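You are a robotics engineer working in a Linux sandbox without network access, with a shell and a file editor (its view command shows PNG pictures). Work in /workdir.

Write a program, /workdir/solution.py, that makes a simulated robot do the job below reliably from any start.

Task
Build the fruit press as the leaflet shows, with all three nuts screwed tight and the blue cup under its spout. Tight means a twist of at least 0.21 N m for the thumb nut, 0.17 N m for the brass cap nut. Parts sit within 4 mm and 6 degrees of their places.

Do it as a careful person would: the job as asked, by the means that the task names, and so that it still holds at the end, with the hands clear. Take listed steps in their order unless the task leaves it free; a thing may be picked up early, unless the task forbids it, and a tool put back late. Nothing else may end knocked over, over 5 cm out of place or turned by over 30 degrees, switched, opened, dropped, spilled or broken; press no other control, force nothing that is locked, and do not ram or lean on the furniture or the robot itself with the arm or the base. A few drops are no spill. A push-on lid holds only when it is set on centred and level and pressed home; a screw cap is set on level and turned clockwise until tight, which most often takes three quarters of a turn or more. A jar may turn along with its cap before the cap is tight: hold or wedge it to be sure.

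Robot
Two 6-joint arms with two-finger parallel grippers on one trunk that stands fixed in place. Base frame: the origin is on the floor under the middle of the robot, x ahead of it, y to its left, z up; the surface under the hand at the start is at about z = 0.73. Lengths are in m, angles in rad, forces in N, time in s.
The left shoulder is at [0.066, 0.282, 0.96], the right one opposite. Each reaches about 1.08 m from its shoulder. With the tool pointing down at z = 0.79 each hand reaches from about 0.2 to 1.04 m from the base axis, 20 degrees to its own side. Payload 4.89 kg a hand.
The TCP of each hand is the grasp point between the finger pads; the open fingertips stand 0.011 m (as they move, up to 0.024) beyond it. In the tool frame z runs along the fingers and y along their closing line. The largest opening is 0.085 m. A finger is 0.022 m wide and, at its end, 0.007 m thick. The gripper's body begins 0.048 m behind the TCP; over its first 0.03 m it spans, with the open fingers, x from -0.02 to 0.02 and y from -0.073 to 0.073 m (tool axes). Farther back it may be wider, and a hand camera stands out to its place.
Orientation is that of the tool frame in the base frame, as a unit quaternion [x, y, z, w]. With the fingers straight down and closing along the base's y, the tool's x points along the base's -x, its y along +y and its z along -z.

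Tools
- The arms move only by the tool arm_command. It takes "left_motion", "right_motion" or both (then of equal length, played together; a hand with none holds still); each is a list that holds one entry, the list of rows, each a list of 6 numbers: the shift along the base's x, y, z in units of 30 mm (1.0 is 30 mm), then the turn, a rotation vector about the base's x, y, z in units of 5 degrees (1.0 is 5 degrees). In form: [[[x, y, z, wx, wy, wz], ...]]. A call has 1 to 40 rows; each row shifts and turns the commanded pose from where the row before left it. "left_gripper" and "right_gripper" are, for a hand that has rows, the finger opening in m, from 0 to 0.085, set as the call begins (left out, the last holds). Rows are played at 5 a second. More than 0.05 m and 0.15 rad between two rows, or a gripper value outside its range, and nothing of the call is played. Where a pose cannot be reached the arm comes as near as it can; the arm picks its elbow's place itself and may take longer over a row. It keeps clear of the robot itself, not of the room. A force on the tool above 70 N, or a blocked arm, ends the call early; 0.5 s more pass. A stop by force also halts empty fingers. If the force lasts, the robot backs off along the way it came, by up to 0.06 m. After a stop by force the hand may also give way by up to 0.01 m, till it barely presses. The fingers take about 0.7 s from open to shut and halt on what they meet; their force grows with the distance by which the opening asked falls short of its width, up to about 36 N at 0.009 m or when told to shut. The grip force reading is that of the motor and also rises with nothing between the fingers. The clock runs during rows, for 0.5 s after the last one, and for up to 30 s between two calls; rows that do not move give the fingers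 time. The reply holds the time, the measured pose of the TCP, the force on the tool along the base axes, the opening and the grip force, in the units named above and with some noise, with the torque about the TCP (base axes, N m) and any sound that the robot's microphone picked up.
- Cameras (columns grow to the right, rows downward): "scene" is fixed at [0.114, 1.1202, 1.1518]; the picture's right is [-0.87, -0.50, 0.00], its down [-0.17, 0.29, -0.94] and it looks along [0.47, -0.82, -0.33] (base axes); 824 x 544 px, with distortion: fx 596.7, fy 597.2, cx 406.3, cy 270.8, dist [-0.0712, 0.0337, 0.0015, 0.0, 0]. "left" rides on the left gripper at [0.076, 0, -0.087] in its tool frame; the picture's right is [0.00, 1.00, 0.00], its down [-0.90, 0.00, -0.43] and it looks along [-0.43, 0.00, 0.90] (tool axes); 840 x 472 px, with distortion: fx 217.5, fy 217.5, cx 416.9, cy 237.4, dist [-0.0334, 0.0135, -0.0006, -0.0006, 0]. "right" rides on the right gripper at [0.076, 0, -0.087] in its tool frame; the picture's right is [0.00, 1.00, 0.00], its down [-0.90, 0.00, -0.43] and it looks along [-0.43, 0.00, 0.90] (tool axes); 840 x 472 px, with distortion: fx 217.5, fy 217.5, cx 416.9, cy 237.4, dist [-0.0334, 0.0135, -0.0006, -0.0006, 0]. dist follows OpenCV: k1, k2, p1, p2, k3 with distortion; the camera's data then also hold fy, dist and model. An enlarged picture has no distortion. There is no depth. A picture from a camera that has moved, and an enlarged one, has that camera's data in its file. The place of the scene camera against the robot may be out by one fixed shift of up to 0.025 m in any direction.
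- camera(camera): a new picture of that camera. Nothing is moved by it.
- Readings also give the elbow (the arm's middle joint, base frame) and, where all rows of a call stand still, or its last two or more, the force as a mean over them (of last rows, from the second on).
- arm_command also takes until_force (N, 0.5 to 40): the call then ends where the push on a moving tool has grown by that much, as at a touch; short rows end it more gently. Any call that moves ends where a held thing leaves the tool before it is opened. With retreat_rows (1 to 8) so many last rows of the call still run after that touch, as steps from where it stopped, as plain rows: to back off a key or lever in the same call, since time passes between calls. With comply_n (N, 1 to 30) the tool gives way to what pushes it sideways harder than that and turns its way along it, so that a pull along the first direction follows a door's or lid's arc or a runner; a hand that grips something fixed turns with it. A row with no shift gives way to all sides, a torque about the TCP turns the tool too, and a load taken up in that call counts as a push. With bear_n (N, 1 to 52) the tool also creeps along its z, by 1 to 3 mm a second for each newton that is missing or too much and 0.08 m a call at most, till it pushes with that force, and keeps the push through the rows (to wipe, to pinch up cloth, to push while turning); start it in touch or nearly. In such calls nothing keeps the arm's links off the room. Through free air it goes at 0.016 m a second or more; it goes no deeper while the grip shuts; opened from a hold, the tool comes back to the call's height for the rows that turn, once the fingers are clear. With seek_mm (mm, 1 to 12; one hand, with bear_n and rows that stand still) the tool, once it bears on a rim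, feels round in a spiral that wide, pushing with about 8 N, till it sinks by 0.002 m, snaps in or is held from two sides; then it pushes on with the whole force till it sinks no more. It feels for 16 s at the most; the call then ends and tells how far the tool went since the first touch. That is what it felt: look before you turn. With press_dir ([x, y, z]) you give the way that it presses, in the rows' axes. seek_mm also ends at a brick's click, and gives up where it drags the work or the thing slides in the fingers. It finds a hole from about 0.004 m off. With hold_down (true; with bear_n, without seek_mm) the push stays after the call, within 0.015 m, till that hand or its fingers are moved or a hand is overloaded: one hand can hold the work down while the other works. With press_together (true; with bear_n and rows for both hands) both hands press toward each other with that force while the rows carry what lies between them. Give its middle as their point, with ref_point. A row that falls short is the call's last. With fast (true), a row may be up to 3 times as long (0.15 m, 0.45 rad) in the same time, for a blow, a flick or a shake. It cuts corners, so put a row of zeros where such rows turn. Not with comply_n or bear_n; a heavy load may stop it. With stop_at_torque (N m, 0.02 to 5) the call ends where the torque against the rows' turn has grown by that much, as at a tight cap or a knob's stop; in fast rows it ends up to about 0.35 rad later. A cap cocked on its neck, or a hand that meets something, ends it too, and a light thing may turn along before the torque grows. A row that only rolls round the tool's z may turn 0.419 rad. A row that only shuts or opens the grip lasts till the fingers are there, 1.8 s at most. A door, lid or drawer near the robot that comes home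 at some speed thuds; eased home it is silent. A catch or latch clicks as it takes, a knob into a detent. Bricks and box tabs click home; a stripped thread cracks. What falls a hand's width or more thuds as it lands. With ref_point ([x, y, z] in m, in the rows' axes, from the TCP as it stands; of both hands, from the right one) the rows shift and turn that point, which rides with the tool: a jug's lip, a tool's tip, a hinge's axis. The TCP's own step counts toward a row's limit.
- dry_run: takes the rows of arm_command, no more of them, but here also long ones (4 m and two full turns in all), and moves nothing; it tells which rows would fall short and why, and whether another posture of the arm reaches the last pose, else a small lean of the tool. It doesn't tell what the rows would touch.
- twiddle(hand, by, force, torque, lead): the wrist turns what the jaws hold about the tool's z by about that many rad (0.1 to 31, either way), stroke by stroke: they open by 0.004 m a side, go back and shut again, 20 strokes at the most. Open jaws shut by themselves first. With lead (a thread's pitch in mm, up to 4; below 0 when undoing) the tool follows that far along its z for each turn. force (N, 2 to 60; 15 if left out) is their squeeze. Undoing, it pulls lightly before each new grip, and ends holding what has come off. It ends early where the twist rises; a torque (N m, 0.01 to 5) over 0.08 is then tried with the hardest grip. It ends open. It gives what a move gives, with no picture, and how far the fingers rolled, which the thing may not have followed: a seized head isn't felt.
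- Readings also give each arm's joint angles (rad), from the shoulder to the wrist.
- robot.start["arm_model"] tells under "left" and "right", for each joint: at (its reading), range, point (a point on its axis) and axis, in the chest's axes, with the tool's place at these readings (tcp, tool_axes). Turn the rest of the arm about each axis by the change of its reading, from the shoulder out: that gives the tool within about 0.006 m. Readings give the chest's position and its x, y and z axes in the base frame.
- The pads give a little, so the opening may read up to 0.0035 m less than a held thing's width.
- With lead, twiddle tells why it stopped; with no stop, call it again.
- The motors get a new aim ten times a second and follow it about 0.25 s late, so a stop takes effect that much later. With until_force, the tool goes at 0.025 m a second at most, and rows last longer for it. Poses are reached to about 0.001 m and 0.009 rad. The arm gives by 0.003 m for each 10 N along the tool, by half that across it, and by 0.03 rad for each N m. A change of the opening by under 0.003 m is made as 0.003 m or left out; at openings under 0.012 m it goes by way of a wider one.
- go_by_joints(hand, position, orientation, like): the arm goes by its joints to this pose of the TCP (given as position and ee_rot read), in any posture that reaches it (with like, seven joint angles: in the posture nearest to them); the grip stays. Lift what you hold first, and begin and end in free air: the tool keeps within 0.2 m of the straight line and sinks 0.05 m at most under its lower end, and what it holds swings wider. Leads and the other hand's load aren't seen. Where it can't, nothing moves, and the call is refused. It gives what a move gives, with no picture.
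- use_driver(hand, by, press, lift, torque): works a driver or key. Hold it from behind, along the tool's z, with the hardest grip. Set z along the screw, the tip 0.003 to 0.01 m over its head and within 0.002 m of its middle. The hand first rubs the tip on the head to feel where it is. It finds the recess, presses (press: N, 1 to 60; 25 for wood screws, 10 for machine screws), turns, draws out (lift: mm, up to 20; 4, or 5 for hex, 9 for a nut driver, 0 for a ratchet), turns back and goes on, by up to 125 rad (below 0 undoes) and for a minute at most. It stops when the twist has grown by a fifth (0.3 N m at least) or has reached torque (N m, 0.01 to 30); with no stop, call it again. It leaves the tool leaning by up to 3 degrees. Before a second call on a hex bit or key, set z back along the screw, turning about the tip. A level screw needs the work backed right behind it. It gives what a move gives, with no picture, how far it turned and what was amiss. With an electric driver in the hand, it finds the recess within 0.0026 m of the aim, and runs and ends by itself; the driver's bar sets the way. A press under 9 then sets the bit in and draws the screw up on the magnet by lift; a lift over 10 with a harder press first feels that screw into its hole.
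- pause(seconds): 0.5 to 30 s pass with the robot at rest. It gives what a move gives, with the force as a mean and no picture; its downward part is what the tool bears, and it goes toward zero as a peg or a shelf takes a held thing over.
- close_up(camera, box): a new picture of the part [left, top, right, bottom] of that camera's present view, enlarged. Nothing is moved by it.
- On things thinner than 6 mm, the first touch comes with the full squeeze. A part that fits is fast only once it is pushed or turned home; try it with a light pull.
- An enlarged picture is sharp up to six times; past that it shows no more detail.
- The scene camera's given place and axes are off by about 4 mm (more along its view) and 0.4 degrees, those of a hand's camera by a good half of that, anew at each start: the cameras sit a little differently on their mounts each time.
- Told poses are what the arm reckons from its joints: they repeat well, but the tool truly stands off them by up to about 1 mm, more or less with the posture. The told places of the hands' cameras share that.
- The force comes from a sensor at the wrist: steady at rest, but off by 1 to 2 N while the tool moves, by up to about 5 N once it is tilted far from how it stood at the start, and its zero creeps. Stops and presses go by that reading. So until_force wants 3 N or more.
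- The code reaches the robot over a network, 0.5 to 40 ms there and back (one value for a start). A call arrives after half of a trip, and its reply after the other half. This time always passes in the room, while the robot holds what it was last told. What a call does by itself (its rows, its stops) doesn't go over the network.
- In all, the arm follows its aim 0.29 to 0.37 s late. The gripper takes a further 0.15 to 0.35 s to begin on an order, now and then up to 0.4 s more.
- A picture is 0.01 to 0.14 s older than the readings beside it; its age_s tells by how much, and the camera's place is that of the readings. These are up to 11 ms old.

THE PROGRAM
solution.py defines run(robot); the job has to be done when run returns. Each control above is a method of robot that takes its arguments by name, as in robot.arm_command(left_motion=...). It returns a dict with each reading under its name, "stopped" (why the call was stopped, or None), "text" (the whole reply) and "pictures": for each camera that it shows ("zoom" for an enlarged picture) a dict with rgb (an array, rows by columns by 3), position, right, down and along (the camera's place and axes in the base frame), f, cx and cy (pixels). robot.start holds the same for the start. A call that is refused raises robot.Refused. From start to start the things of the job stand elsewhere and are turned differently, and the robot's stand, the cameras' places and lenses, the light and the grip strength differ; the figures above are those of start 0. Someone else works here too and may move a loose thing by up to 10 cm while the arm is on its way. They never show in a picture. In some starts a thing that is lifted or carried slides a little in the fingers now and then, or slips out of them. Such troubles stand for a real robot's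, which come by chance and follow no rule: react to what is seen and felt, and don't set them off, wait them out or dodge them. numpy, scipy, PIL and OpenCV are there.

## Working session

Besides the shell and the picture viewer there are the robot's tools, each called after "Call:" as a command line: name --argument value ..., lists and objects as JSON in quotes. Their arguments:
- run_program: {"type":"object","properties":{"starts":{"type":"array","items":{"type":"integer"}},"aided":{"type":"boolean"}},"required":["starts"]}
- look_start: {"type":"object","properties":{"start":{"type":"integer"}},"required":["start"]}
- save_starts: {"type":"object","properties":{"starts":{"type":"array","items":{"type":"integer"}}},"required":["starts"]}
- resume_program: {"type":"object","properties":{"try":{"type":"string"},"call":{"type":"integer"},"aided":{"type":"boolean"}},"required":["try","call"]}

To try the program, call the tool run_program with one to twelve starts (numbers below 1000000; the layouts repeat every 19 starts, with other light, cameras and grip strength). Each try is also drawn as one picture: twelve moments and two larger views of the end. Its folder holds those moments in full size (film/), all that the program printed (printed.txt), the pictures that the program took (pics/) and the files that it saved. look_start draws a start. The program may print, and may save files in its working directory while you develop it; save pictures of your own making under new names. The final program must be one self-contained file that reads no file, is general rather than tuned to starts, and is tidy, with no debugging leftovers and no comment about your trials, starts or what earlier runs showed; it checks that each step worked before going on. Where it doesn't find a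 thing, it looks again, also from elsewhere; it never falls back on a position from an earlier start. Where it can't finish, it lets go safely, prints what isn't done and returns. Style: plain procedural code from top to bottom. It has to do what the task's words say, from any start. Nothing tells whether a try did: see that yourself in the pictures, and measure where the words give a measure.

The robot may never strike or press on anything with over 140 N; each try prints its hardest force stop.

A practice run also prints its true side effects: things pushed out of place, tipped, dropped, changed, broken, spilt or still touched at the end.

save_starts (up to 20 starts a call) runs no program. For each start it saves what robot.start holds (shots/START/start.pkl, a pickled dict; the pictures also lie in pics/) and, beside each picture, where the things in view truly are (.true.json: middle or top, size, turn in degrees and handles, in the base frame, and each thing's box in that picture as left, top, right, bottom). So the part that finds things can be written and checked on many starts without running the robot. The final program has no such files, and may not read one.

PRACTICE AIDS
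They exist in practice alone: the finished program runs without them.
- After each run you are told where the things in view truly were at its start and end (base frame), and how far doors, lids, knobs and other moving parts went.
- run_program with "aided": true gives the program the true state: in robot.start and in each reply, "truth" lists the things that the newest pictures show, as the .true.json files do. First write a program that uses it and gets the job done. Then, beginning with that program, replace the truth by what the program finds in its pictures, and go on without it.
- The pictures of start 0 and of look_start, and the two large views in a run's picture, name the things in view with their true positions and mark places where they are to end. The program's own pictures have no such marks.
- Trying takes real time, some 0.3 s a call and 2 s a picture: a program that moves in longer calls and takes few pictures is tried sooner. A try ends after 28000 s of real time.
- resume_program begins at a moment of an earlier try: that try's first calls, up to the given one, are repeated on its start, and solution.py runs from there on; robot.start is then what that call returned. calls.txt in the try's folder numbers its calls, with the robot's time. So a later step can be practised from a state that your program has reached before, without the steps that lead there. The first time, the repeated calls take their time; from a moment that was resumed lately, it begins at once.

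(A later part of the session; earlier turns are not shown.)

```bash
cd /workdir; cat src/57_recover.py src/60_run.py
```

```text
# ---------------------------------------------------------------- making room and mending mishaps

def room_at(name, points, height=0.04):
    """How far these points are from the things other than the part that stand higher than this."""
    low = np.uint8(height_map(0, name) < STATE["table"] + height)
    return cv2.distanceTransform(low, cv2.DIST_L2, 5)[cells(points)] * MAP_CELL


def beyond(spots):
    """How far the spots lie outside the part of the table that is known from the things that stood on it."""
    return np.maximum(outside(spots, np.vstack([corners_of(name, T) for name, T in HOME.items()])), 0)


def free_spot(name, spacing, way_to):
    """The first way that way_to gives for a frame at an open spot on the table or a tray, or None."""
    radius = max(0.03, np.ptp(model_of(name)["corners"], axis=0).max() / 2) + 0.008
    spots = np.array(list(product(np.arange(0.3, 1.0, spacing), np.arange(-0.6, 0.95, spacing))))
    spots = spots[beyond(spots) < 0.005]
    for other, T in WORLD.items():
        gaps = outside(spots, corners_of(other, T))
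        spots = spots[(np.abs(gaps) if kind_of(other) == "tray" else gaps) > radius]
    costs = 0.2 * norm(spots - WORLD[name][:2, 3], axis=1) - np.minimum(room_at(name, spots), 0.15)
    points = np.c_[spots, height_map(0)[cells(spots)]]
    return next(filter(None, (way_to(frame(point)) for point in points[np.argsort(costs)[:400]])), None)


def set_down(hand, T):
    """Sets the held part on the table or a tray, in the pose T."""
    carry(hand, shifted(T, dz=0.045))
    lower(hand, T, 0.02)
    let_go(hand)


def move_aside(name, hand, source, grip, goal):
    """Takes the part, draws it out from under the press if it lies there, and sets it down at the goal."""
    note("== move", name, hand, "call", _N[0], np.degrees([tilt_of(source), tilt_of(goal), np.pi - tilt_of(source @ grip), np.pi - tilt_of(goal @ grip)]), goal[:3, 3])
    pick(hand, name, source, grip)
    rise(hand, 0.028, 0.008)
    points = apply(AIM[hand] @ HELD[hand][1], model_of(name)["points"])
    away = (AIM[hand] - WORLD["stand"])[:3, 3] * (1, 1, 0) / apart(AIM[hand], WORLD["stand"])
    if points[:, 2].max() < STATE["table"] + 0.06:
        depth = outside(points[:, :2], corners_of("stand", WORLD["stand"])).min()
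        glide(hand, shifted(AIM[hand], *away * max(0, 0.01 - 1.4 * depth)), 0.006, until_force=10)
    set_down(hand, goal)


def way_by(holds, name, goals):
    """The first of the holds (hand, pose, grip) that brings the part to one of the goals, with that goal."""
    for hand, source, grip in holds:
        way = plan(hand, name, source, goals, 0.02, [grip])
        if way:
            return hand, way[1], grip, goals[way[3]]
    return None


def hand_over(name, givers, goals, entry):
    """Has one of the givers set the part down where the other hand can take it on to one of the goals."""
    for giver in givers:
        taker = HANDS[giver == "left"]

        def way_to(spot):
            above = spot[:3, 3] + (0, 0, 0.18)
            return (all(arm_points(hand, pointing_down(hand, above)) is not None for hand in HANDS)
                    and plan(taker, name, spot, goals, entry)
                    and way_by([(giver, WORLD[name], grip) for grip in grips_of(name)], name, equal_poses(name, spot)))

        reaches = any(ranked(taker, name, goals, grip, entry + 0.025) for grip in grips_of(name))
        way = reaches and free_spot(name, 0.015, way_to)
        if way:
            return move_aside(name, *way)
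    raise Setback(f"neither hand can bring the {kind_of(name)} to its place")


def holds_of(name, T, grips):
    """The first few (hand, pose, grip) by which a fallen part at T can be taken."""
    ends = [T, T @ at(z=88) @ DOWN] if kind_of(name) == "stave" else [T]
    return list(islice(((hand, pose, grip) for grip in grips for pose in ends for hand in HANDS
                        if ranked(hand, name, equal_poses(name, pose), grip, hover_height(name))), 40))


def open_ways(name, drag):
    """Each (spot, shift, pose after it) for sliding a part, first those that give it most room and catch on least.

    A lying stave swings round where it is pushed near an end, or where it meets something."""
    T, local = WORLD[name], model_of(name)["points"]
    middle, ground = apply(T, local.mean(0)), height_map(0, name, ground=lies_low(name, T))
    lying, ways = kind_of(name) == "stave" and abs(T[2, 2]) < 0.4, []
    for lever, turn in product((-0.03, 0, 0.03) if lying else (0,), turns(48)):
        spot, shifts = middle + lever * T[:3, 2], np.arange(41 if drag else 9 if lever else 21)[:, None] * 0.005
        swing = (not drag) * np.cross(spot - middle, turn[:3, 0])[2] / (0.024 ** 2 + lever ** 2)
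        poses = [frame(spot + s * turn[:3, 0], s[0] * swing) @ frame(-spot) @ T for s in shifts]
        ends = np.vstack([apply(pose, local) for pose in poses])
        room = sum(np.minimum(room_at(name, ends, height), enough)
                   for height, enough in ((0.04, 0.07), (0.012, 0.035), (0.007, 0.025))) - 0.5 * beyond(ends)
        caught = (ground[cells(ends)] > ends[:, 2] + 0.002).reshape(len(poses), -1)
        whole, near = (0.25 * np.maximum(share - share[0], 0).cumsum() for share in (
            caught.mean(1), caught[:, np.argsort(norm(apply(T, local) - spot, axis=1))[:len(local) // 4]].mean(1)))
        costs = (np.minimum(whole, 0.025) + near if lying else whole) - room.reshape(len(poses), -1).mean(1)
        ways += [(STATE["dice"].normal(costs[k] + 0.1 * shifts[k, 0], 0.004), spot, shifts[k] * turn[:3, 0], poses[k])
                 for k in range(2, len(poses), 2 + 2 * drag)]
    return [way[1:] for way in sorted(ways, key=lambda way: way[0])]


def touches(name, spot, shift, drag):
    """A scatter of poses, ever more slanted, for the shut fingers on a stave's spot or else just behind the part."""
    T, dice, points = WORLD[name], STATE["dice"], apply(WORLD[name], model_of(name)["points"])
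    if drag:
        point = spot + (0, 0, np.abs(T[2, :2]) @ (0.012, 0.0045) + 0.002)
    else:
        foot = points[points[:, 2] < points[:, 2].min() + 0.025]
        start = spot if outside(spot[None], foot) < 0 else foot.mean(0)
        line = np.r_[start[:2], foot[:, 2].min() + 0.002] - np.arange(99)[:, None] * 0.002 * shift / norm(shift)
        point = line[np.argmax(outside(line, foot) > 0.014)]
    for lean in np.linspace(0, 1, 120):
        slant = twist(np.r_[0, 0, 0, lean * frame(yaw=dice.uniform(0, 2 * np.pi))[:3, 0]])
        attitude = slant @ frame(yaw=np.arctan2(shift[1], shift[0]) + dice.integers(4) * np.pi / 2) @ DOWN
        tips = apply(attitude, hand_points(0))
        yield shifted(attitude, *point - tips[tips[:, 2] < tips[:, 2].min() + 0.0005].mean(0))


def slide_out(name, grips):
    """Pushes a part that is hemmed in to a more open place, if it can to one where one of the grips has room.

    A stave on the bare table can also be dragged under the fingertips."""
    drag = bool(kind_of(name) == "stave" and abs(WORLD[name][2, 2]) < 0.4 and STATE["dice"].random() < 0.8
                and corners_of(name, WORLD[name])[:, 2].min() < STATE["table"] + 0.003)
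    ways = open_ways(name, drag)[:150]

    def clear(hand, T, steps, *without):
        heights, ground = (height_map(STATE["margin"], *without, ground=low) for low in (False, True))
        return all(headroom(hand, shifted(T, *step), 0, heights, ground=ground) > 0 for step in steps)

    for spot, shift, _ in chain((way for way in ways if holds_of(name, way[2], grips)), ways):
        stroke = shift if drag else shift * (1 + 0.005 / norm(shift))
        for T, hand in product(touches(name, spot, shift, drag), HANDS):
            out = -0.06 * T[:3, 2]
            if (clear(hand, T, np.linspace(0.03 * drag * out, out, 3))
                    and clear(hand, T, [*np.linspace(0, stroke, 12), stroke + out / 2], name)
                    and all(headroom(hand, shifted(T, *out + s), 0, height_map(0.004)) > 0 for s in (0, stroke))):
                note("== slide", name, hand, "call", _N[0], shift * 1000, np.degrees(np.pi - tilt_of(T)), drag, _)
                take_turn(hand)
                travel(hand, shifted(T, *out), 0)
                touched = glide(hand, T, 0.004, until_force=5)
                if drag and (touched or feel_down(hand, 0.008, 5)):
                    rows = rows_between(AIM[hand], shifted(AIM[hand], *stroke), 0.006)
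                    play(hand, [STILL] * 3 + rows + [STILL], bear_n=8, press_dir=[0, 0, -1], until_force=20)
                elif not touched:
                    glide(hand, shifted(T, *stroke), 0.004, until_force=8)
                WORLD[name] = shifted(WORLD[name], *(tool(hand) - T)[:2, 3])
                rise(hand, 0.004)
                glide(hand, shifted(AIM[hand], *out), 0.01)
                return
    raise Setback(f"there is no room to take up the {kind_of(name)}")


def set_upright(name):
    """Stands a fallen part up, with the hand slanted one way to take it and the other way to set it down.

    A squat part may be let go a little short of upright. Where one move won't do, the part is first laid on its side
    in a place from which it will; where it can't be taken at all, it is first slid out."""
    kind = kind_of(name)
    grips, short = cross_grips(name) if kind in ACROSS else [], 0 if kind == "stave" else 18
    firm = holds_of(name, WORLD[name], [grip for grip in grips if STATE["dice"].random() < 0.7])
    holds = firm or (kind == "stave" and holds_of(name, WORLD[name], odd_grips(name)))

    def poses(spot, tilt):
        return [spot @ turn @ rest for rest in resting(name, tilt) for turn in turns(12)]

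    def way_to(spot):
        if all(arm_points(hand, pointing_down(hand, spot[:3, 3] + (0, 0, 0.1))) is None for hand, _, _ in holds):
            return None
        side, upright = FALLS[kind][0] + short * (tilt_of(WORLD[name]) > 2.4), poses(spot, short)
        ways = (way_by(holds, name, [goal]) for goal in poses(spot, side))
        return way_by(firm, name, upright) or next(
            (way for way in ways if way and way_by(holds_of(name, way[3], grips), name, upright)), None)

    way = holds and free_spot(name, 0.04, way_to)
    if way:
        move_aside(name, *way)
    else:
        slide_out(name, grips[::3])
    lose(name)
    tidy_up()


def clear_cup_place():
    """Drags the stand back by its ring if a tray reaches into the place where the cup has to stand."""
    for _ in range(3):
        place = WORLD["stand"] @ at(y=-CUP_OUT)
        view = look_over("left", place[:2, 3], 0.07, 0.27)
        rgb, x, y, _ = top_view(view, place[:2, 3], STATE["table"] + TRAY_TOP, 0.05, 0.001)
        tray = cv2.medianBlur(coloured(rgb, "grey").astype(np.float32), 5) > 0.6
        across, back, _ = apply(inv(place), np.c_[x[tray], y[tray], x[tray]]).T
        inside = (np.hypot(across, back) < 0.0275) & (back < 0)
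        keep("room", [view], [(model_of("cup"), place)])
        depth = (back[inside] + np.sqrt(0.0275 ** 2 - across[inside] ** 2)).max(initial=0)
        if depth < 0.001:
            return
        note("  tray reaches in by", depth * 1000)
        way = plan("left", "stand", WORLD["stand"], [WORLD["stand"]], 0.1)
        if not way:
            break
        pick("left", "stand", *way[1:3])
        glide("left", shifted(AIM["left"], *place[:2, 1] * (depth + 0.009)), 0.003)
        let_go("left")
        measure("left", "stand", WORLD["stand"], viewpoints("left", "stand", AIM["left"])[::-1])
        WORLD["stand"] = frame(np.r_[WORLD["stand"][:2, 3], STATE["table"]], yaw_of(WORLD["stand"]))
    raise Setback("the cup's place could not be cleared")


def put_down_here(hand):
    name = HELD[hand][0]
    if feel_down(hand, 0.19, 6) or feel_down(hand, 0.19, 6):
        let_go(hand)
        lose(name)


def put_back(hand):
    """Sets the held part down where it last stood or, if it can't go there, right under the hand."""
    name, hold = HELD[hand]
    homes = equal_poses(name, HOME[name])
    options = ranked(hand, name, homes, inv(hold), 0.05)
    if options:
        set_down(hand, homes[options[0][1]])
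    else:
        put_down_here(hand)


def tidy_up():
    """Empties the hands and finds what has gone missing."""
    for hand in list(HELD):
        put_back(hand)
    for name, spot in list(LOST.items()):
        recover(name, spot)
        note("  found again", name, WORLD[name][:3, 3] * 1000, np.degrees(tilt_of(WORLD[name])))
        del LOST[name]


# ---------------------------------------------------------------- the leaflet's steps

def leaflet_steps():
    """(kind, what it sits on, its place there, its equal turns, the height in mm over which it is guided)"""
    slots = (90, 54, 126, 18, 162, 198, 342, 234, 306, 270)
    return [("cup", "stand", at(y=-CUP_OUT, degrees=90), 2, 0),
            ("pan", "stand", at(z=PLATE_TOP), 1, 10.5),
            ("floor", "pan", at(z=PAN_FLOOR), 1, 9),
            *[("stave", "floor", at(degrees=a - 90) @ at(y=SLOT_RADIUS, z=SLOT_FLOOR), 2, 17) for a in slots],
            ("hoop", "stand", at(z=PLATE_TOP + PAN_FLOOR + HOOP_SEAT), 10, 17),
            ("plunger", "stand", at(z=PLATE_TOP + PAN_FLOOR + FLOOR_TOP), 24, 76),
            ("crossbar", "stand", at(z=POST_TOP), 2, 32),
            *[("thumb nut", "crossbar", at(x=x, z=20.3), 24, 12) for x in (-POST_X, POST_X)],
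            ("handwheel", "crossbar", at(z=72.5), 4, 28),
            ("cap nut", "crossbar", at(z=88), 24, 11)]


def choose(names, goals, entry):
    """The easiest way to bring one of these parts to a goal: (hand, part, pose, grip, the goal's index) or None."""
    ways = []
    for hand in HANDS:
        for name in names:
            way = plan(hand, name, WORLD[name], goals, entry)
            if way:
                ways.append((way[0] - SIDE[hand] * STATE["leftward"], hand, name, *way[1:]))
                break
    return min(ways, key=lambda way: way[0])[1:] if ways else None


def prepare(kind, goals, entry):
    """Chooses the part to take next, as choose does, after standing it up or handing it over if it needs that."""
    for _ in range(4):
        names = sorted((name for name in WORLD if kind_of(name) == kind and name not in BUILT), key=lambda name: (
            not raised(WORLD[name]), fallen(name), norm(WORLD[name][:3, 3] - BASE["left"])))
        choice = not fallen(names[0]) and choose([name for name in names if not fallen(name)], goals, entry)
        if choice:
            return choice
        name = next((name for name in names if kind in ACROSS and tilt_of(WORLD[name]) > 0.15), names[0])
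        givers = [hand for hand in HANDS if plan(hand, name, WORLD[name], equal_poses(name, WORLD[name]), 0.02)]
        if givers and not (kind in ACROSS and tilt_of(WORLD[name]) > 0.15):
            hand_over(name, givers, goals, entry)
        else:
            set_upright(name)
    raise Setback(f"the {kind} is still out of reach")


def install(kind, support, place, count, entry):
    """Brings one part of this kind to its place. A hoop that binds on the staves is never lifted: they would follow."""
    places = [place @ turn for turn in turns(count)]
    goals = [WORLD[support] @ place for place in places]
    if kind == "hoop" and misfit(kind, WORLD[kind], goals[0]) < NEARLY:
        hand, name, k = hand_near(goals[0][:2, 3]), kind, 0
        look_over(hand, goals[0][:2, 3], 0.07, 0.27)
    else:
        hand, name, source, grip, k = prepare(kind, goals, entry / 1000)
        note("==", name, hand, "call", _N[0], "rolls", posture(hand, source @ grip)[1], posture(hand, goals[k] @ grip)[1])
        pick(hand, name, source, grip)
        rise(hand, 0.03, 0.008)
        set_on(hand, support, places[k], entry / 1000)
        if kind not in THREADS:
            let_go(hand)
    (screw if kind in THREADS else settle)(hand, name, WORLD[support] @ places[k])
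    WORLD[name] = WORLD[name] @ inv(turns(count)[k])
    BUILT[name] = support


def check_cup():
    """Looks whether the cup still stands under the spout, and else brings it back in from the front."""
    goals = [WORLD["stand"] @ at(y=-CUP_OUT, degrees=a) for a in (90, 270)]
    view = look_over("left", goals[0][:2, 3], 0.03, 0.2)
    T, quality = refit([view], model_of("cup"), goals[0], ROUGH, scenery("cup"))
    note("  cup", _mm(goals[0], T), quality)
    keep("cup", [view], [(model_of("cup"), T)], scenery("cup"))
    if quality > FOUND and apart(T, goals[0]) < 0.003:
        return
    BUILT.pop("cup", None)
    lose("cup")
    tidy_up()
    hand, _, T, grip, k = prepare("cup", goals, 0)
    pick(hand, "cup", T, grip)
    rise(hand, 0.007, 0.005)
    goal = shifted(goals[k] @ inv(HELD[hand][1]), dz=0.01)
    if apart(T, goals[k]) > 0.04:
        travel(hand, shifted(goal, *WORLD["stand"][:2, 1] * -0.045))
    glide(hand, goal, 0.005, until_force=5)
    lower(hand, goals[k], 0)
    let_go(hand)
    settle(hand, "cup", goals[k])


def persist(action, *arguments):
    """Tries an action until it works; later tries prefer other wrist rolls or the other hand, or spare less room."""
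    for k, (roll, leftward) in enumerate(zip((0, 0, 1.3, 0, -1.3, 0, 1.3, 0, -1.3), (2, 2, 2, -20, 20, 2, -20, 2, 2))):
        STATE.update(roll=roll, leftward=leftward, margin=0.0 if k % 3 == 2 else 0.002)
        try:
            tidy_up()
            action(*arguments)
            return True
        except Missing as missing:
            print(f"Giving up: {missing}.")
            break
        except Exception as setback:
            print(f"Setback: {setback}.")
            note("SETBACK", setback if isinstance(setback, Setback) else "BUG " + _tb.format_exc(), "call", _N[0])
    return False


def withdraw(hand):
    """Lets go of what is still held, where something bears it, and takes the hand away."""
    for action in (put_back, put_down_here, park):
        try:
            if hand in HELD or action is park:
                action(hand)
        except Exception as setback:
            print(f"Setback: {setback}.")


def run(robot):
    begin(robot)
    jobs = [("finding the parts", survey), ("clearing the cup's place", clear_cup_place),
            *[(f"fitting the {step[0]}", install, *step) for step in leaflet_steps()], ("checking the cup", check_cup)]
    while jobs and persist(*jobs[0][1:]):
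        jobs.pop(0)
    for hand in HANDS:
        withdraw(hand)
    print("Not done: " + ", ".join(job[0] for job in jobs) if jobs else "The press is built.")
```

```bash
cd /workdir; cat src/00_head.py src/45_motion.py src/50_find.py
```

```text
"""Builds the fruit press in the leaflet's order, finding every part with the hand cameras.

Poses are 4 x 4 frames in the base frame (m, rad). A part's frame has its origin under its middle; the stand's x runs
along its posts and its -y through the gap for the spout."""
from functools import lru_cache
from itertools import chain, islice, product

import cv2
import numpy as np
from numpy.linalg import inv, norm
from scipy.spatial import ConvexHull
from scipy.spatial.transform import Rotation

HANDS = ("left", "right")
SIDE = {"left": 1, "right": -1}
OPEN = 0.085

STATE = {}     # the robot, the table's height, the full squeeze, extra room for the arms, the planner's leanings and dice
READINGS = {}  # the robot's newest readings
AIM = {}       # hand: the commanded pose
BASE = {}      # hand: where the arm's base axis meets its shoulder's height
LENS = {}      # hand: the camera's wide picture, for its lens data
BALANCE = {}   # hand: the colour gains that make white things white
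CAMERA = {}    # hand: the camera's told pose in the tool frame
MOUNT = {}     # hand: the calibrated correction to that pose
WORLD = {}     # name: pose of each part that is not in a hand
HELD = {}      # hand: (name, pose in the tool frame)
HOME = {}      # name: the pose in which the part last stood on the table or a tray
LOST = {}      # name: the spot near which a part has gone missing
BUILT = {}     # name of each part that is in place: what it sits on


class Setback(Exception):
    """A step did not work out and may be tried again."""


class Missing(Exception):
    """A part has been looked for everywhere."""




# ---------------------------------------------------------------- moving and looking

STILL = [0.0] * 6


def call(control, **arguments):
    reply = getattr(STATE["robot"], control)(**arguments)
    READINGS.update(reply)
    return reply


def tool(hand):
    T = frame(READINGS[hand + "_position"])
    T[:3, :3] = Rotation.from_quat(READINGS[hand + "_ee_rot"]).as_matrix()
    return T


def opening(hand):
    return float(np.clip(READINGS[hand + "_width"], 0, OPEN))


def squeezed(name):
    """The opening that is asked for to hold this part; the thin cup gets less than the full squeeze."""
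    return 0.052 if name == "cup" else 0.0


def pointing_down(hand, position, roll=0.0):
    return frame(position, heading(hand, np.array(position)) + roll) @ DOWN


def rows_between(start, goal, pace):
    shift, turn = (goal - start)[:3, 3], turn_between(start, goal)
    count = int(max(norm(shift) / pace, norm(turn) / 0.145)) + 1
    return [[float(v) for v in np.r_[shift / 0.03, turn / np.radians(5)] / count]] * count


def play(hand, rows, width=None, **options):
    """Plays the rows, keeps track of the commanded pose, and returns the reason if they were stopped."""
    if width is not None:
        options[hand + "_gripper"] = float(width)
    for k in range(0, len(rows), 40):
        stopped = call("arm_command", **{hand + "_motion": [rows[k:k + 40]]}, **options)["stopped"]
        steps = np.array(rows[k:k + 40]) * np.repeat([0.03, np.radians(5)], 3)
        if stopped:
            way = steps[:, :3].sum(0)
            steps *= (tool(hand) - AIM[hand])[:3, 3] @ way / max(way @ way, 1e-9)
        for step in steps:
            AIM[hand] = frame(AIM[hand][:3, 3]) @ twist(step) @ frame(-AIM[hand][:3, 3]) @ AIM[hand]
        free = norm(READINGS[hand + "_wrist_force"]) < 6
        if norm((tool(hand) - AIM[hand])[:3, 3]) > 0.002 or norm(turn_between(tool(hand), AIM[hand])) > 0.02:
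            AIM[hand] = tool(hand) if stopped or free else AIM[hand]
        elif free and not stopped and steps.any():
            AIM[hand][:3, 3] += (tool(hand) - AIM[hand])[:3, 3] / 2
        if hand in HELD and ("left the tool" in (stopped or "") or opening(hand) < squeezed(HELD[hand][0]) + 0.0008):
            name, hold = HELD.pop(hand)
            LOST[name] = (tool(hand) @ hold)[:2, 3]
            raise Setback(f"the {kind_of(name)} is not in the fingers any more")
        if "blocked" in (stopped or ""):
            STATE["wary"] = min(STATE["wary"] + 0.01, 0.02)
        if stopped:
            return stopped
    return None


def glide(hand, goal, pace=0.02, **options):
    """Goes straight to the goal, by at most pace a row."""
    return play(hand, rows_between(AIM[hand], goal, pace) + [STILL] * (1 + ("until_force" in options)), **options)


def rise(hand, height, pace=0.02):
    return glide(hand, shifted(AIM[hand], dz=height), pace)


def set_fingers(hand, width):
    play(hand, [STILL] * 2, width)


def travel(hand, goal, width=None):
    """Goes over everything to the goal, where the fingers have this opening."""
    if width is not None and width < opening(hand) - 0.002:
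        set_fingers(hand, width)
    start = AIM[hand]
    poses = route(hand, start, goal, opening(hand), HELD.get(hand))
    if poses is None:
        via = pointing_down(hand, BASE[hand] + (0.42, -0.15 * SIDE[hand], 0.2))
        legs = [route(hand, a, b, opening(hand), HELD.get(hand)) for a, b in ((start, via), (via, goal))]
        if not all(legs):
            raise Setback(f"the {hand} arm has no way there")
        poses = legs[0] + legs[1]
    rows = rows_between(start, poses[0], 0.035) + [STILL] * int(poses[0][2, 3] > start[2, 3] + 0.02)
    for a, b in zip(poses, poses[1:]):
        rows += rows_between(a, b, 0.048)
    rows += [STILL] * int(poses[-1][2, 3] > goal[2, 3] + 0.02) + rows_between(poses[-1], goal, 0.035) + [STILL] * 2
    stopped = play(hand, rows)
    if not stopped and norm((tool(hand) - goal)[:3, 3]) > 0.002:
        stopped = glide(hand, goal)
    if stopped or norm((tool(hand) - goal)[:3, 3]) > 0.006:
        raise Setback(f"the {hand} arm was held up on its way")
    if width is not None and width > opening(hand) + 0.002:
        set_fingers(hand, width)


def park(hand):
    home = pointing_down(hand, BASE[hand] + (0.34, 0.24 * SIDE[hand], 0.18))
    if apart(tool(hand), home) > 0.02:
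        travel(hand, home)


def take_turn(hand):
    """Gets the other arm out of this one's way."""
    park(HANDS[hand == "left"])


def as_view(hand, picture):
    told = frame(picture["position"])
    told[:3, :3] = Rotation.from_matrix(np.c_[picture["right"], picture["down"], picture["along"]]).as_matrix()
    fingers = [(hand_shape(round(opening(hand) * 1000)), tool(hand))]
    fresh = np.ones(picture["rgb"].shape[:2], np.uint8)
    return dict(picture, told=told, hand=hand, blurred={}, fields={}, fingers=fingers, fresh=fresh)


def look(hand, points):
    """A picture by the hand's camera, enlarged round these points."""
    size = np.array(LENS[hand]["rgb"].shape[1::-1], float)
    uv = pixels(LENS[hand], tool(hand) @ CAMERA[hand] @ MOUNT[hand], points)
    low, high = np.clip(uv.min(0) - 10, 0, size), np.clip(uv.max(0) + 10, 0, size)
    half = size * np.clip(((high - low) / size).max(), 1 / 6, 1) / 2
    middle = np.clip((low + high) / 2, half, size - half)
    box = [int(round(v)) for v in np.r_[middle - half, middle + half]]
    return as_view(hand, call("close_up", camera=hand, box=box)["pictures"]["zoom"])


def look_at(hand, name, T):
    return look(hand, corners_of(name, T))


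def around(point, radius, height=0.0):
    return point + rod(radius, 0, height, sides=12)


def look_over(hand, spot, radius, height=0.33, yaw=0.0, aside=(0, 0), foot=0.0):
    """A picture of what stands on the level foot within radius of the spot, from as nearly above it as the arm gets."""
    take_turn(hand)
    heights = height_map(0.015)
    toward_base = (BASE[hand][:2] - spot) / norm(BASE[hand][:2] - spot)
    for back in np.arange(0, 0.25, 0.04):
        for lift in (0, 0.05, 0.1, 0.15):
            eye = np.r_[spot + aside + back * toward_base, STATE["table"] + foot + height + lift]
            T = frame(eye, yaw) @ frame((0.045, 0, 0)) @ DOWN
            if headroom(hand, T, OPEN, heights, HELD.get(hand)) > 0.015:
                travel(hand, T, None if hand in HELD else OPEN)
                return look(hand, around(np.r_[spot, STATE["table"] + foot], radius, 0.06))
    raise Setback("a place is out of the arm's sight")


def feel_down(hand, depth, force=4.0):
    """Lowers the hand gently by up to depth and tells whether it touched."""
    return bool(glide(hand, shifted(AIM[hand], dz=-depth), 0.002, until_force=force))


def begin(robot):
    for record in (STATE, READINGS, WORLD, HELD, HOME, LOST, BUILT):
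        record.clear()
    STATE.update(robot=robot, table=0.73, wary=0.0, dice=np.random.default_rng(0))
    READINGS.update(robot.start)
    for hand in HANDS:
        AIM[hand] = tool(hand)
        BASE[hand] = np.add(robot.start["chest position"], robot.start["arm_model"][hand]["point"][0])
        LENS[hand] = as_view(hand, robot.start["pictures"][hand])
        CAMERA[hand] = inv(tool(hand)) @ LENS[hand]["told"]
        MOUNT[hand] = np.eye(4)
        colours = LENS[hand]["rgb"].reshape(-1, 3)
        white = np.median(colours[colours[:, 2] >= np.percentile(colours[:, 2], 92)], 0)
        BALANCE[hand] = (white.mean() / white).astype(np.float32)


# ---------------------------------------------------------------- finding the parts

ROUGH = (0.006, 0.006, 0, 0, 0, 0.1)
UPRIGHT = (0.004, 0.004, 0.003, 0, 0, 0.08)
FREE = (0.004, 0.004, 0.003, 0.05, 0.05, 0.08)
SURE, FOUND, LIKELY = 0.45, 0.35, 0.2
STATIONS = [(x, y) for x in (0, 0.18, -0.14) for y in (0.3, 0, -0.3, 0.5, -0.5)]


def hand_near(spot):
    return min(HANDS, key=lambda hand: norm(spot - BASE[hand][:2]))


def lies_low(name, T):
    """Whether the part is lower than the underside of the stand's plate."""
    return corners_of(name, T)[:, 2].max() < STATE["table"] + UNDERSIDE / 1000


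def vacant(name, T):
    """Whether a part at this pose would stand clear of all the known ones; a fallen one may lie under the press."""
    if kind_of(name) == "tray":
        return all(apart(T, WORLD[other]) > 0.3 for other in WORLD if kind_of(other) == "tray")
    corners = corners_of(name, T)
    points = (corners + corners.mean(0)) / 2
    heights = height_map(0, name, "leaflet", ground=name in LOST and lies_low(name, T))
    return (heights[cells(points)] > points[:, 2] + 0.003).mean() < 0.3


def sighting(view, name, spot, radius):
    """How convincing the best match for the part in this view is, and its pose."""
    model, others = model_of(name), scenery(name)
    best = (0.0, None)
    foot = STATE["table"] + (0 if kind_of(name) in ("stand", "tray") else TRAY_TOP)
    for T, value in search(view, model, spot, radius, foot, 3 if model["symmetry"] == 1 else 6):
        if value * 0.85 > best[0] and vacant(name, T):
            T = likeliest([view], model, T, nearby(model), others)
            if model["symmetry"] == 1:
                T = likeliest([view], model, T, turns(180), others)
            T, quality = fit([view], model, T, ROUGH, (0.005, 0.003, 0.0015, 0.001), others)
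            shown = len(visible_edges(view, model, T, others)) / (len(visible_edges(view, model, T, ())) + 1e-6)
            if value * quality * shown > best[0] and vacant(name, T):
                best = (value * quality * shown, T)
    return best


def find(name, spots, seen=()):
    """Looks for a part in the views already taken, then from above one spot after the other."""
    WORLD.pop(name, None)
    best = (0.0, None)
    for k, (view, spot) in enumerate(list(seen) + [(None, spot) for spot in spots]):
        if best[0] > SURE or (best[0] > LIKELY and k >= max(len(seen), 2)):
            break
        try:
            view = view or look_over(hand_near(spot), spot, 0.19, yaw=0.6 * (-1) ** k)
        except Setback:
            continue
        best = max(best, sighting(view, name, spot, 0.24), key=lambda match: match[0])
    if best[0] < LIKELY:
        raise Setback(f"the {kind_of(name)} is nowhere to be seen")
    WORLD[name] = best[1]


def credit(views, name, T):
    """How far a pose can be believed: the part has room and support, is mostly in sight and has its own colour."""
    model = model_of(name)
    inside = apply(T, model["points"] - 0.0012 * (model["n1"] + model["n2"]))
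    support = height_map(0.004, name, "leaflet")[cells(inside)].max()
    if not (STATE["table"] - 0.003 < corners_of(name, T)[:, 2].min() < support + 0.016 and vacant(name, T)):
        return 0.0
    colours, whole = [0.0], 0
    for view in views:
        uv = pixels(view, camera_of(view), inside[visible_edges(view, model, T, scenery(name))]).round().astype(int)
        column, row = np.clip(uv, 0, np.subtract(view["rgb"].shape[1::-1], 1)).T
        if name not in view["fields"]:
            view["fields"][name] = coloured(view["rgb"] * BALANCE[view["hand"]], model["colour"])
        colours += list(view["fields"][name][row, column])
        whole += outer_edges(model, apply(inv(T), camera_of(view)[:3, 3])).sum()
    return min(1, np.mean(colours) / 0.6) * min(1, len(colours) / whole / 0.7)


def poses_about(name, T):
    """The part's resting poses, turned every way, with its middle where the pose T has it."""
    middle = model_of(name)["points"].mean(0)
    poses = [turn @ rest for rest in rests_of(name) for turn in turns(18 if abs(rest[2, 2]) < 0.99 else 1)]
    return [frame(apply(T, middle) - apply(pose, middle)) @ pose for pose in poses]


def leaders(views, name, fits):
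    """(value, pose) of the best three fits that differ, best first."""
    best = []
    for value, T in sorted(((quality * credit(views, name, T), T) for T, quality in fits), key=lambda m: -m[0]):
        if len(best) < 3 and all(norm((T - other)[:3, 2:] * (1, 60)) > 0.5 for _, other in best):
            best.append((value, T))
    return best


def identify(views, name, places, guesses=()):
    """The leading poses of a part that lies any way up at one of these places (middle, radius, foot)."""
    model, others = model_of(name), scenery(name)
    views, middle = [without_known(view, others) for view in views], model["corners"].mean(0)
    matches = [match for view, rest, (spot, radius, foot) in product(views, rests_of(name), places)
               for match in search(view, model, spot, radius, STATE["table"] + foot, 8, rest)]
    guesses, seeds = list(guesses) + [T for T, _ in sorted(matches, key=lambda match: -match[1])], []
    for T in guesses:
        if len(seeds) < 30 and all(norm((T - seed)[:3] @ np.r_[middle, 1]) + 0.03 * norm((T - seed)[:3, 2]) > 0.012
                                   for seed in seeds):
            seeds.append(T)
    fits = [tumble(views, model, T, others) for T in seeds]
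    fits += [polish(views, model, T, others, [0]) for T in guesses[:250]]
    fits += [polish(views, model, pose, others, [0]) for _, T in leaders(views, name, fits)[:2]
             for pose in poses_about(name, T)]
    fits = [polish(views, model, T, others, (0.7, 0.4)) for _, T in leaders(views, name, fits)]
    return leaders(views, name, fits)


def views_of(spot, radius, height, foot=0.0, out=0.0):
    """Three pictures of a spot from different places: round about it, or so far out from the press as to see under it."""
    asides, yaw = ((0, 0), (-0.03, 0.09), (-0.03, -0.09)), 0.0
    if out:
        away = np.arctan2(*(spot - WORLD["stand"][:2, 3])[::-1])
        asides = apply(frame(yaw=away), [(out - 0.06, 0, 0), (out, 0.07, 0), (out, -0.07, 0)])[:, :2]
        yaw = wrap(away + np.pi / 2, np.pi)
    return [look_over(hand_near(spot), spot, radius, height, yaw, aside, foot) for aside in asides]


def look_for(name, spot, under):
    """The best match (value, pose) round the spot, or under the press there, after a second look from close by."""
    corners, stand = model_of(name)["corners"], WORLD.get("stand", np.eye(4))
    size = norm(corners - corners.mean(0), axis=1).max()
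    views = views_of(spot, 0.11, 0.14, out=0.21) if under else views_of(spot, 0.17, 0.3)
    places = [(spot, 0.15, TRAY_TOP)]
    if not under and norm(spot - stand[:2, 3]) < 0.2:
        places += [(stand[:2, 3], 0.12, PLATE_TOP / 1000)]
        places += [(stand[:2, 3], 0.07, WORLD[other][2, 3] + model_of(other)["level"] - STATE["table"])
                   for other in ("floor", "hoop") if other in BUILT]
    rough = [T for value, T in identify(views, name, places) if value > LIKELY]
    keep("wide" + name, views, [(model_of(name), T) for T in rough[:1]], scenery(name))
    if not rough:
        return 0.0, None
    middle = apply(rough[0], corners.mean(0))[:2]
    foot = max(0, apply(rough[0], corners)[:, 2].min() - STATE["table"])
    gap = outside(middle[None], corners_of("stand", stand))[0]
    out = min(0.21, 0.12 - 2 * min(gap, 0)) if gap < 0.035 and lies_low(name, rough[0]) else 0
    views = views_of(middle, size + 0.01, 0.1 + size, foot, out)
    matches = identify(views, name, [(middle, 0.02, foot)], rough)
    keep("close" + name, views, [(model_of(name), matches[0][1])], scenery(name))
    note("  identified", name, *["%.2f t%.0f" % (q, np.degrees(tilt_of(T))) for q, T in matches[:6]], (middle, foot, rough, views))
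    return matches[0]


def recover(name, near):
    """Finds a part that has fallen or been moved, at one spot after the other. A stave needs the best evidence."""
    spots = [near + 0.22 * np.array([0.87 * i, j + i % 2 / 2]) for i in range(-2, 3) for j in range(-3, 4)]
    spots = [(spot, False) for spot in sorted(spots, key=lambda spot: norm(spot - near))[:19]
             if norm(spot - near) < 0.01 or 0.25 < spot[0] < 0.95]
    if name != "stand" and any(lies_low(name, frame((0, 0, STATE["table"])) @ rest) for rest in rests_of(name)):
        edges = apply(WORLD["stand"], [(0.09, 0, 0), (-0.09, 0, 0), (0, 0.05, 0), (0, -0.05, 0)])[:, :2]
        spots[4:4] = [(spot, True) for spot in sorted(edges, key=lambda spot: norm(spot - near))]
    spots += [(STATE["dice"].normal(near, 0.06), False) for _ in range(4)]
    best, enough = (0.0, None), SURE if kind_of(name) == "stave" else FOUND
    for k, (spot, under) in enumerate(spots):
        try:
            best = max(best, look_for(name, spot, under), key=lambda match: match[0])
        except Setback as setback:
            print(f"Setback: {setback}.")
        if best[0] > (SURE if k < 3 else enough):
            WORLD[name] = best[1]
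            return
    raise Missing(f"the {kind_of(name)} is nowhere to be seen")


def stations():
    return [WORLD["stand"][:2, 3] + offset for offset in STATIONS]


def calibrate(hand, name, spots):
    """Views a level thing from above the spots with the wrist rolled, and fits the camera's mount to it."""
    take_turn(hand)
    model = model_of(name)
    for _ in range(3):
        groups = []
        for spot, roll in spots:
            point = apply(WORLD[name], np.divide(spot, 1000))
            travel(hand, pointing_down(hand, point + (0, 0, 0.06), roll), 0.06)
            groups.append([look(hand, around(point - (0, 0, 0.05), 0.014, 0.05)), look_at(hand, name, WORLD[name])])
        MOUNT[hand] = np.eye(4)
        start = frame(np.r_[WORLD[name][:2, 3], STATE["table"] + TRAY_TOP * (name != "stand")], yaw_of(WORLD[name]))
        views = sum(groups, [])
        (T,), _ = fit_all(views, [(model, start)], (0.01, 0.01, 0, 0, 0, 0.05), FAR, mount=hand)
        if min(score(group, model, T) for group in groups) > 0.4:
            WORLD[name] = T
            return views
        MOUNT[hand] = np.eye(4)
        find(name, [WORLD[name][:2, 3]])
    raise Setback(f"the {hand} camera could not be calibrated")


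def find_stand():
    """Finds the stand, feels its height, calibrates the left camera on it and tells which side has the gap."""
    middle = np.array([0.55, 0.15])
    value, T = max((sighting(LENS[hand], "stand", middle, 0.4) for hand in HANDS), key=lambda match: match[0])
    if value > SURE:
        WORLD["stand"] = T
    else:
        find("stand", [middle + offset for offset in STATIONS])
    take_turn("left")
    across = wrap(yaw_of(WORLD["stand"]) + np.pi / 2, np.pi)
    travel("left", frame(apply(WORLD["stand"], (0, 0, PLATE_TOP / 1000 + 0.045)), across) @ DOWN, 0)
    if not feel_down("left", 0.05):
        raise Setback("the stand's plate was not felt")
    STATE["table"] = tool("left")[2, 3] - fingertip(0) - PLATE_TOP / 1000
    STATE["squeeze"] = 1.22 * READINGS["left_gripper_force"]
    rise("left", 0.02)
    views = calibrate("left", "stand", [((x, 0, STUD_TOP), roll) for x, roll in (
        (POST_X, -2.3), (POST_X, -0.7), (POST_X, 0.9), (-POST_X, 2.3), (-POST_X, 0))])
    WORLD["stand"] = max((WORLD["stand"] @ frame(yaw=a) for a in (0, np.pi)), key=lambda T: score(views, RING_BACK, T))


def survey():
    """Finds every part, and calibrates the right camera on the staves."""
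    for hand in HANDS:
        if tool(hand)[2, 3] < STATE["table"] + 0.25:
            rise(hand, STATE["table"] + 0.3 - tool(hand)[2, 3])
    WORLD.clear()
    find_stand()
    left, middle, right = stations()[:3]
    seen = [(look_over("left", spot, 0.19), spot) for spot in (middle, left)][::-1]
    seen.append((look_over("right", right, 0.19), right))
    for name in ("cup", "floor", "hoop", "pan", "plunger"):
        find(name, stations(), seen)
    behind = max(corners_of(name, WORLD[name])[:, 0].max() for name in WORLD if name != "stand")
    WORLD["leaflet"] = frame((behind + 0.04, left[1], STATE["table"]))
    for name in ("rack", "crossbar"):
        find(name, stations(), seen[::-1])
    calibrate("right", "rack", [((0, 35, 88), -2.2), ((0, 35, 88), 0), ((0, -35, 88), 2.2), ((56, -35, 88), 0.8)])
    rack = WORLD.pop("rack")
    for k, (x, y) in enumerate(RACK):
        WORLD[f"stave {k}"] = WORLD[f"holder {k}"] = rack @ frame((x / 1000, y / 1000, 0))
    for name in ("crossbar", "handwheel", "cap nut", "thumb nut 0", "thumb nut 1"):
        find(name, stations(), seen[::-1])
    find("tray 0", stations(), seen)
    find("tray 1", stations(), seen[::-1])
    HOME.update((name, T) for name, T in WORLD.items() if name != "leaflet")
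```

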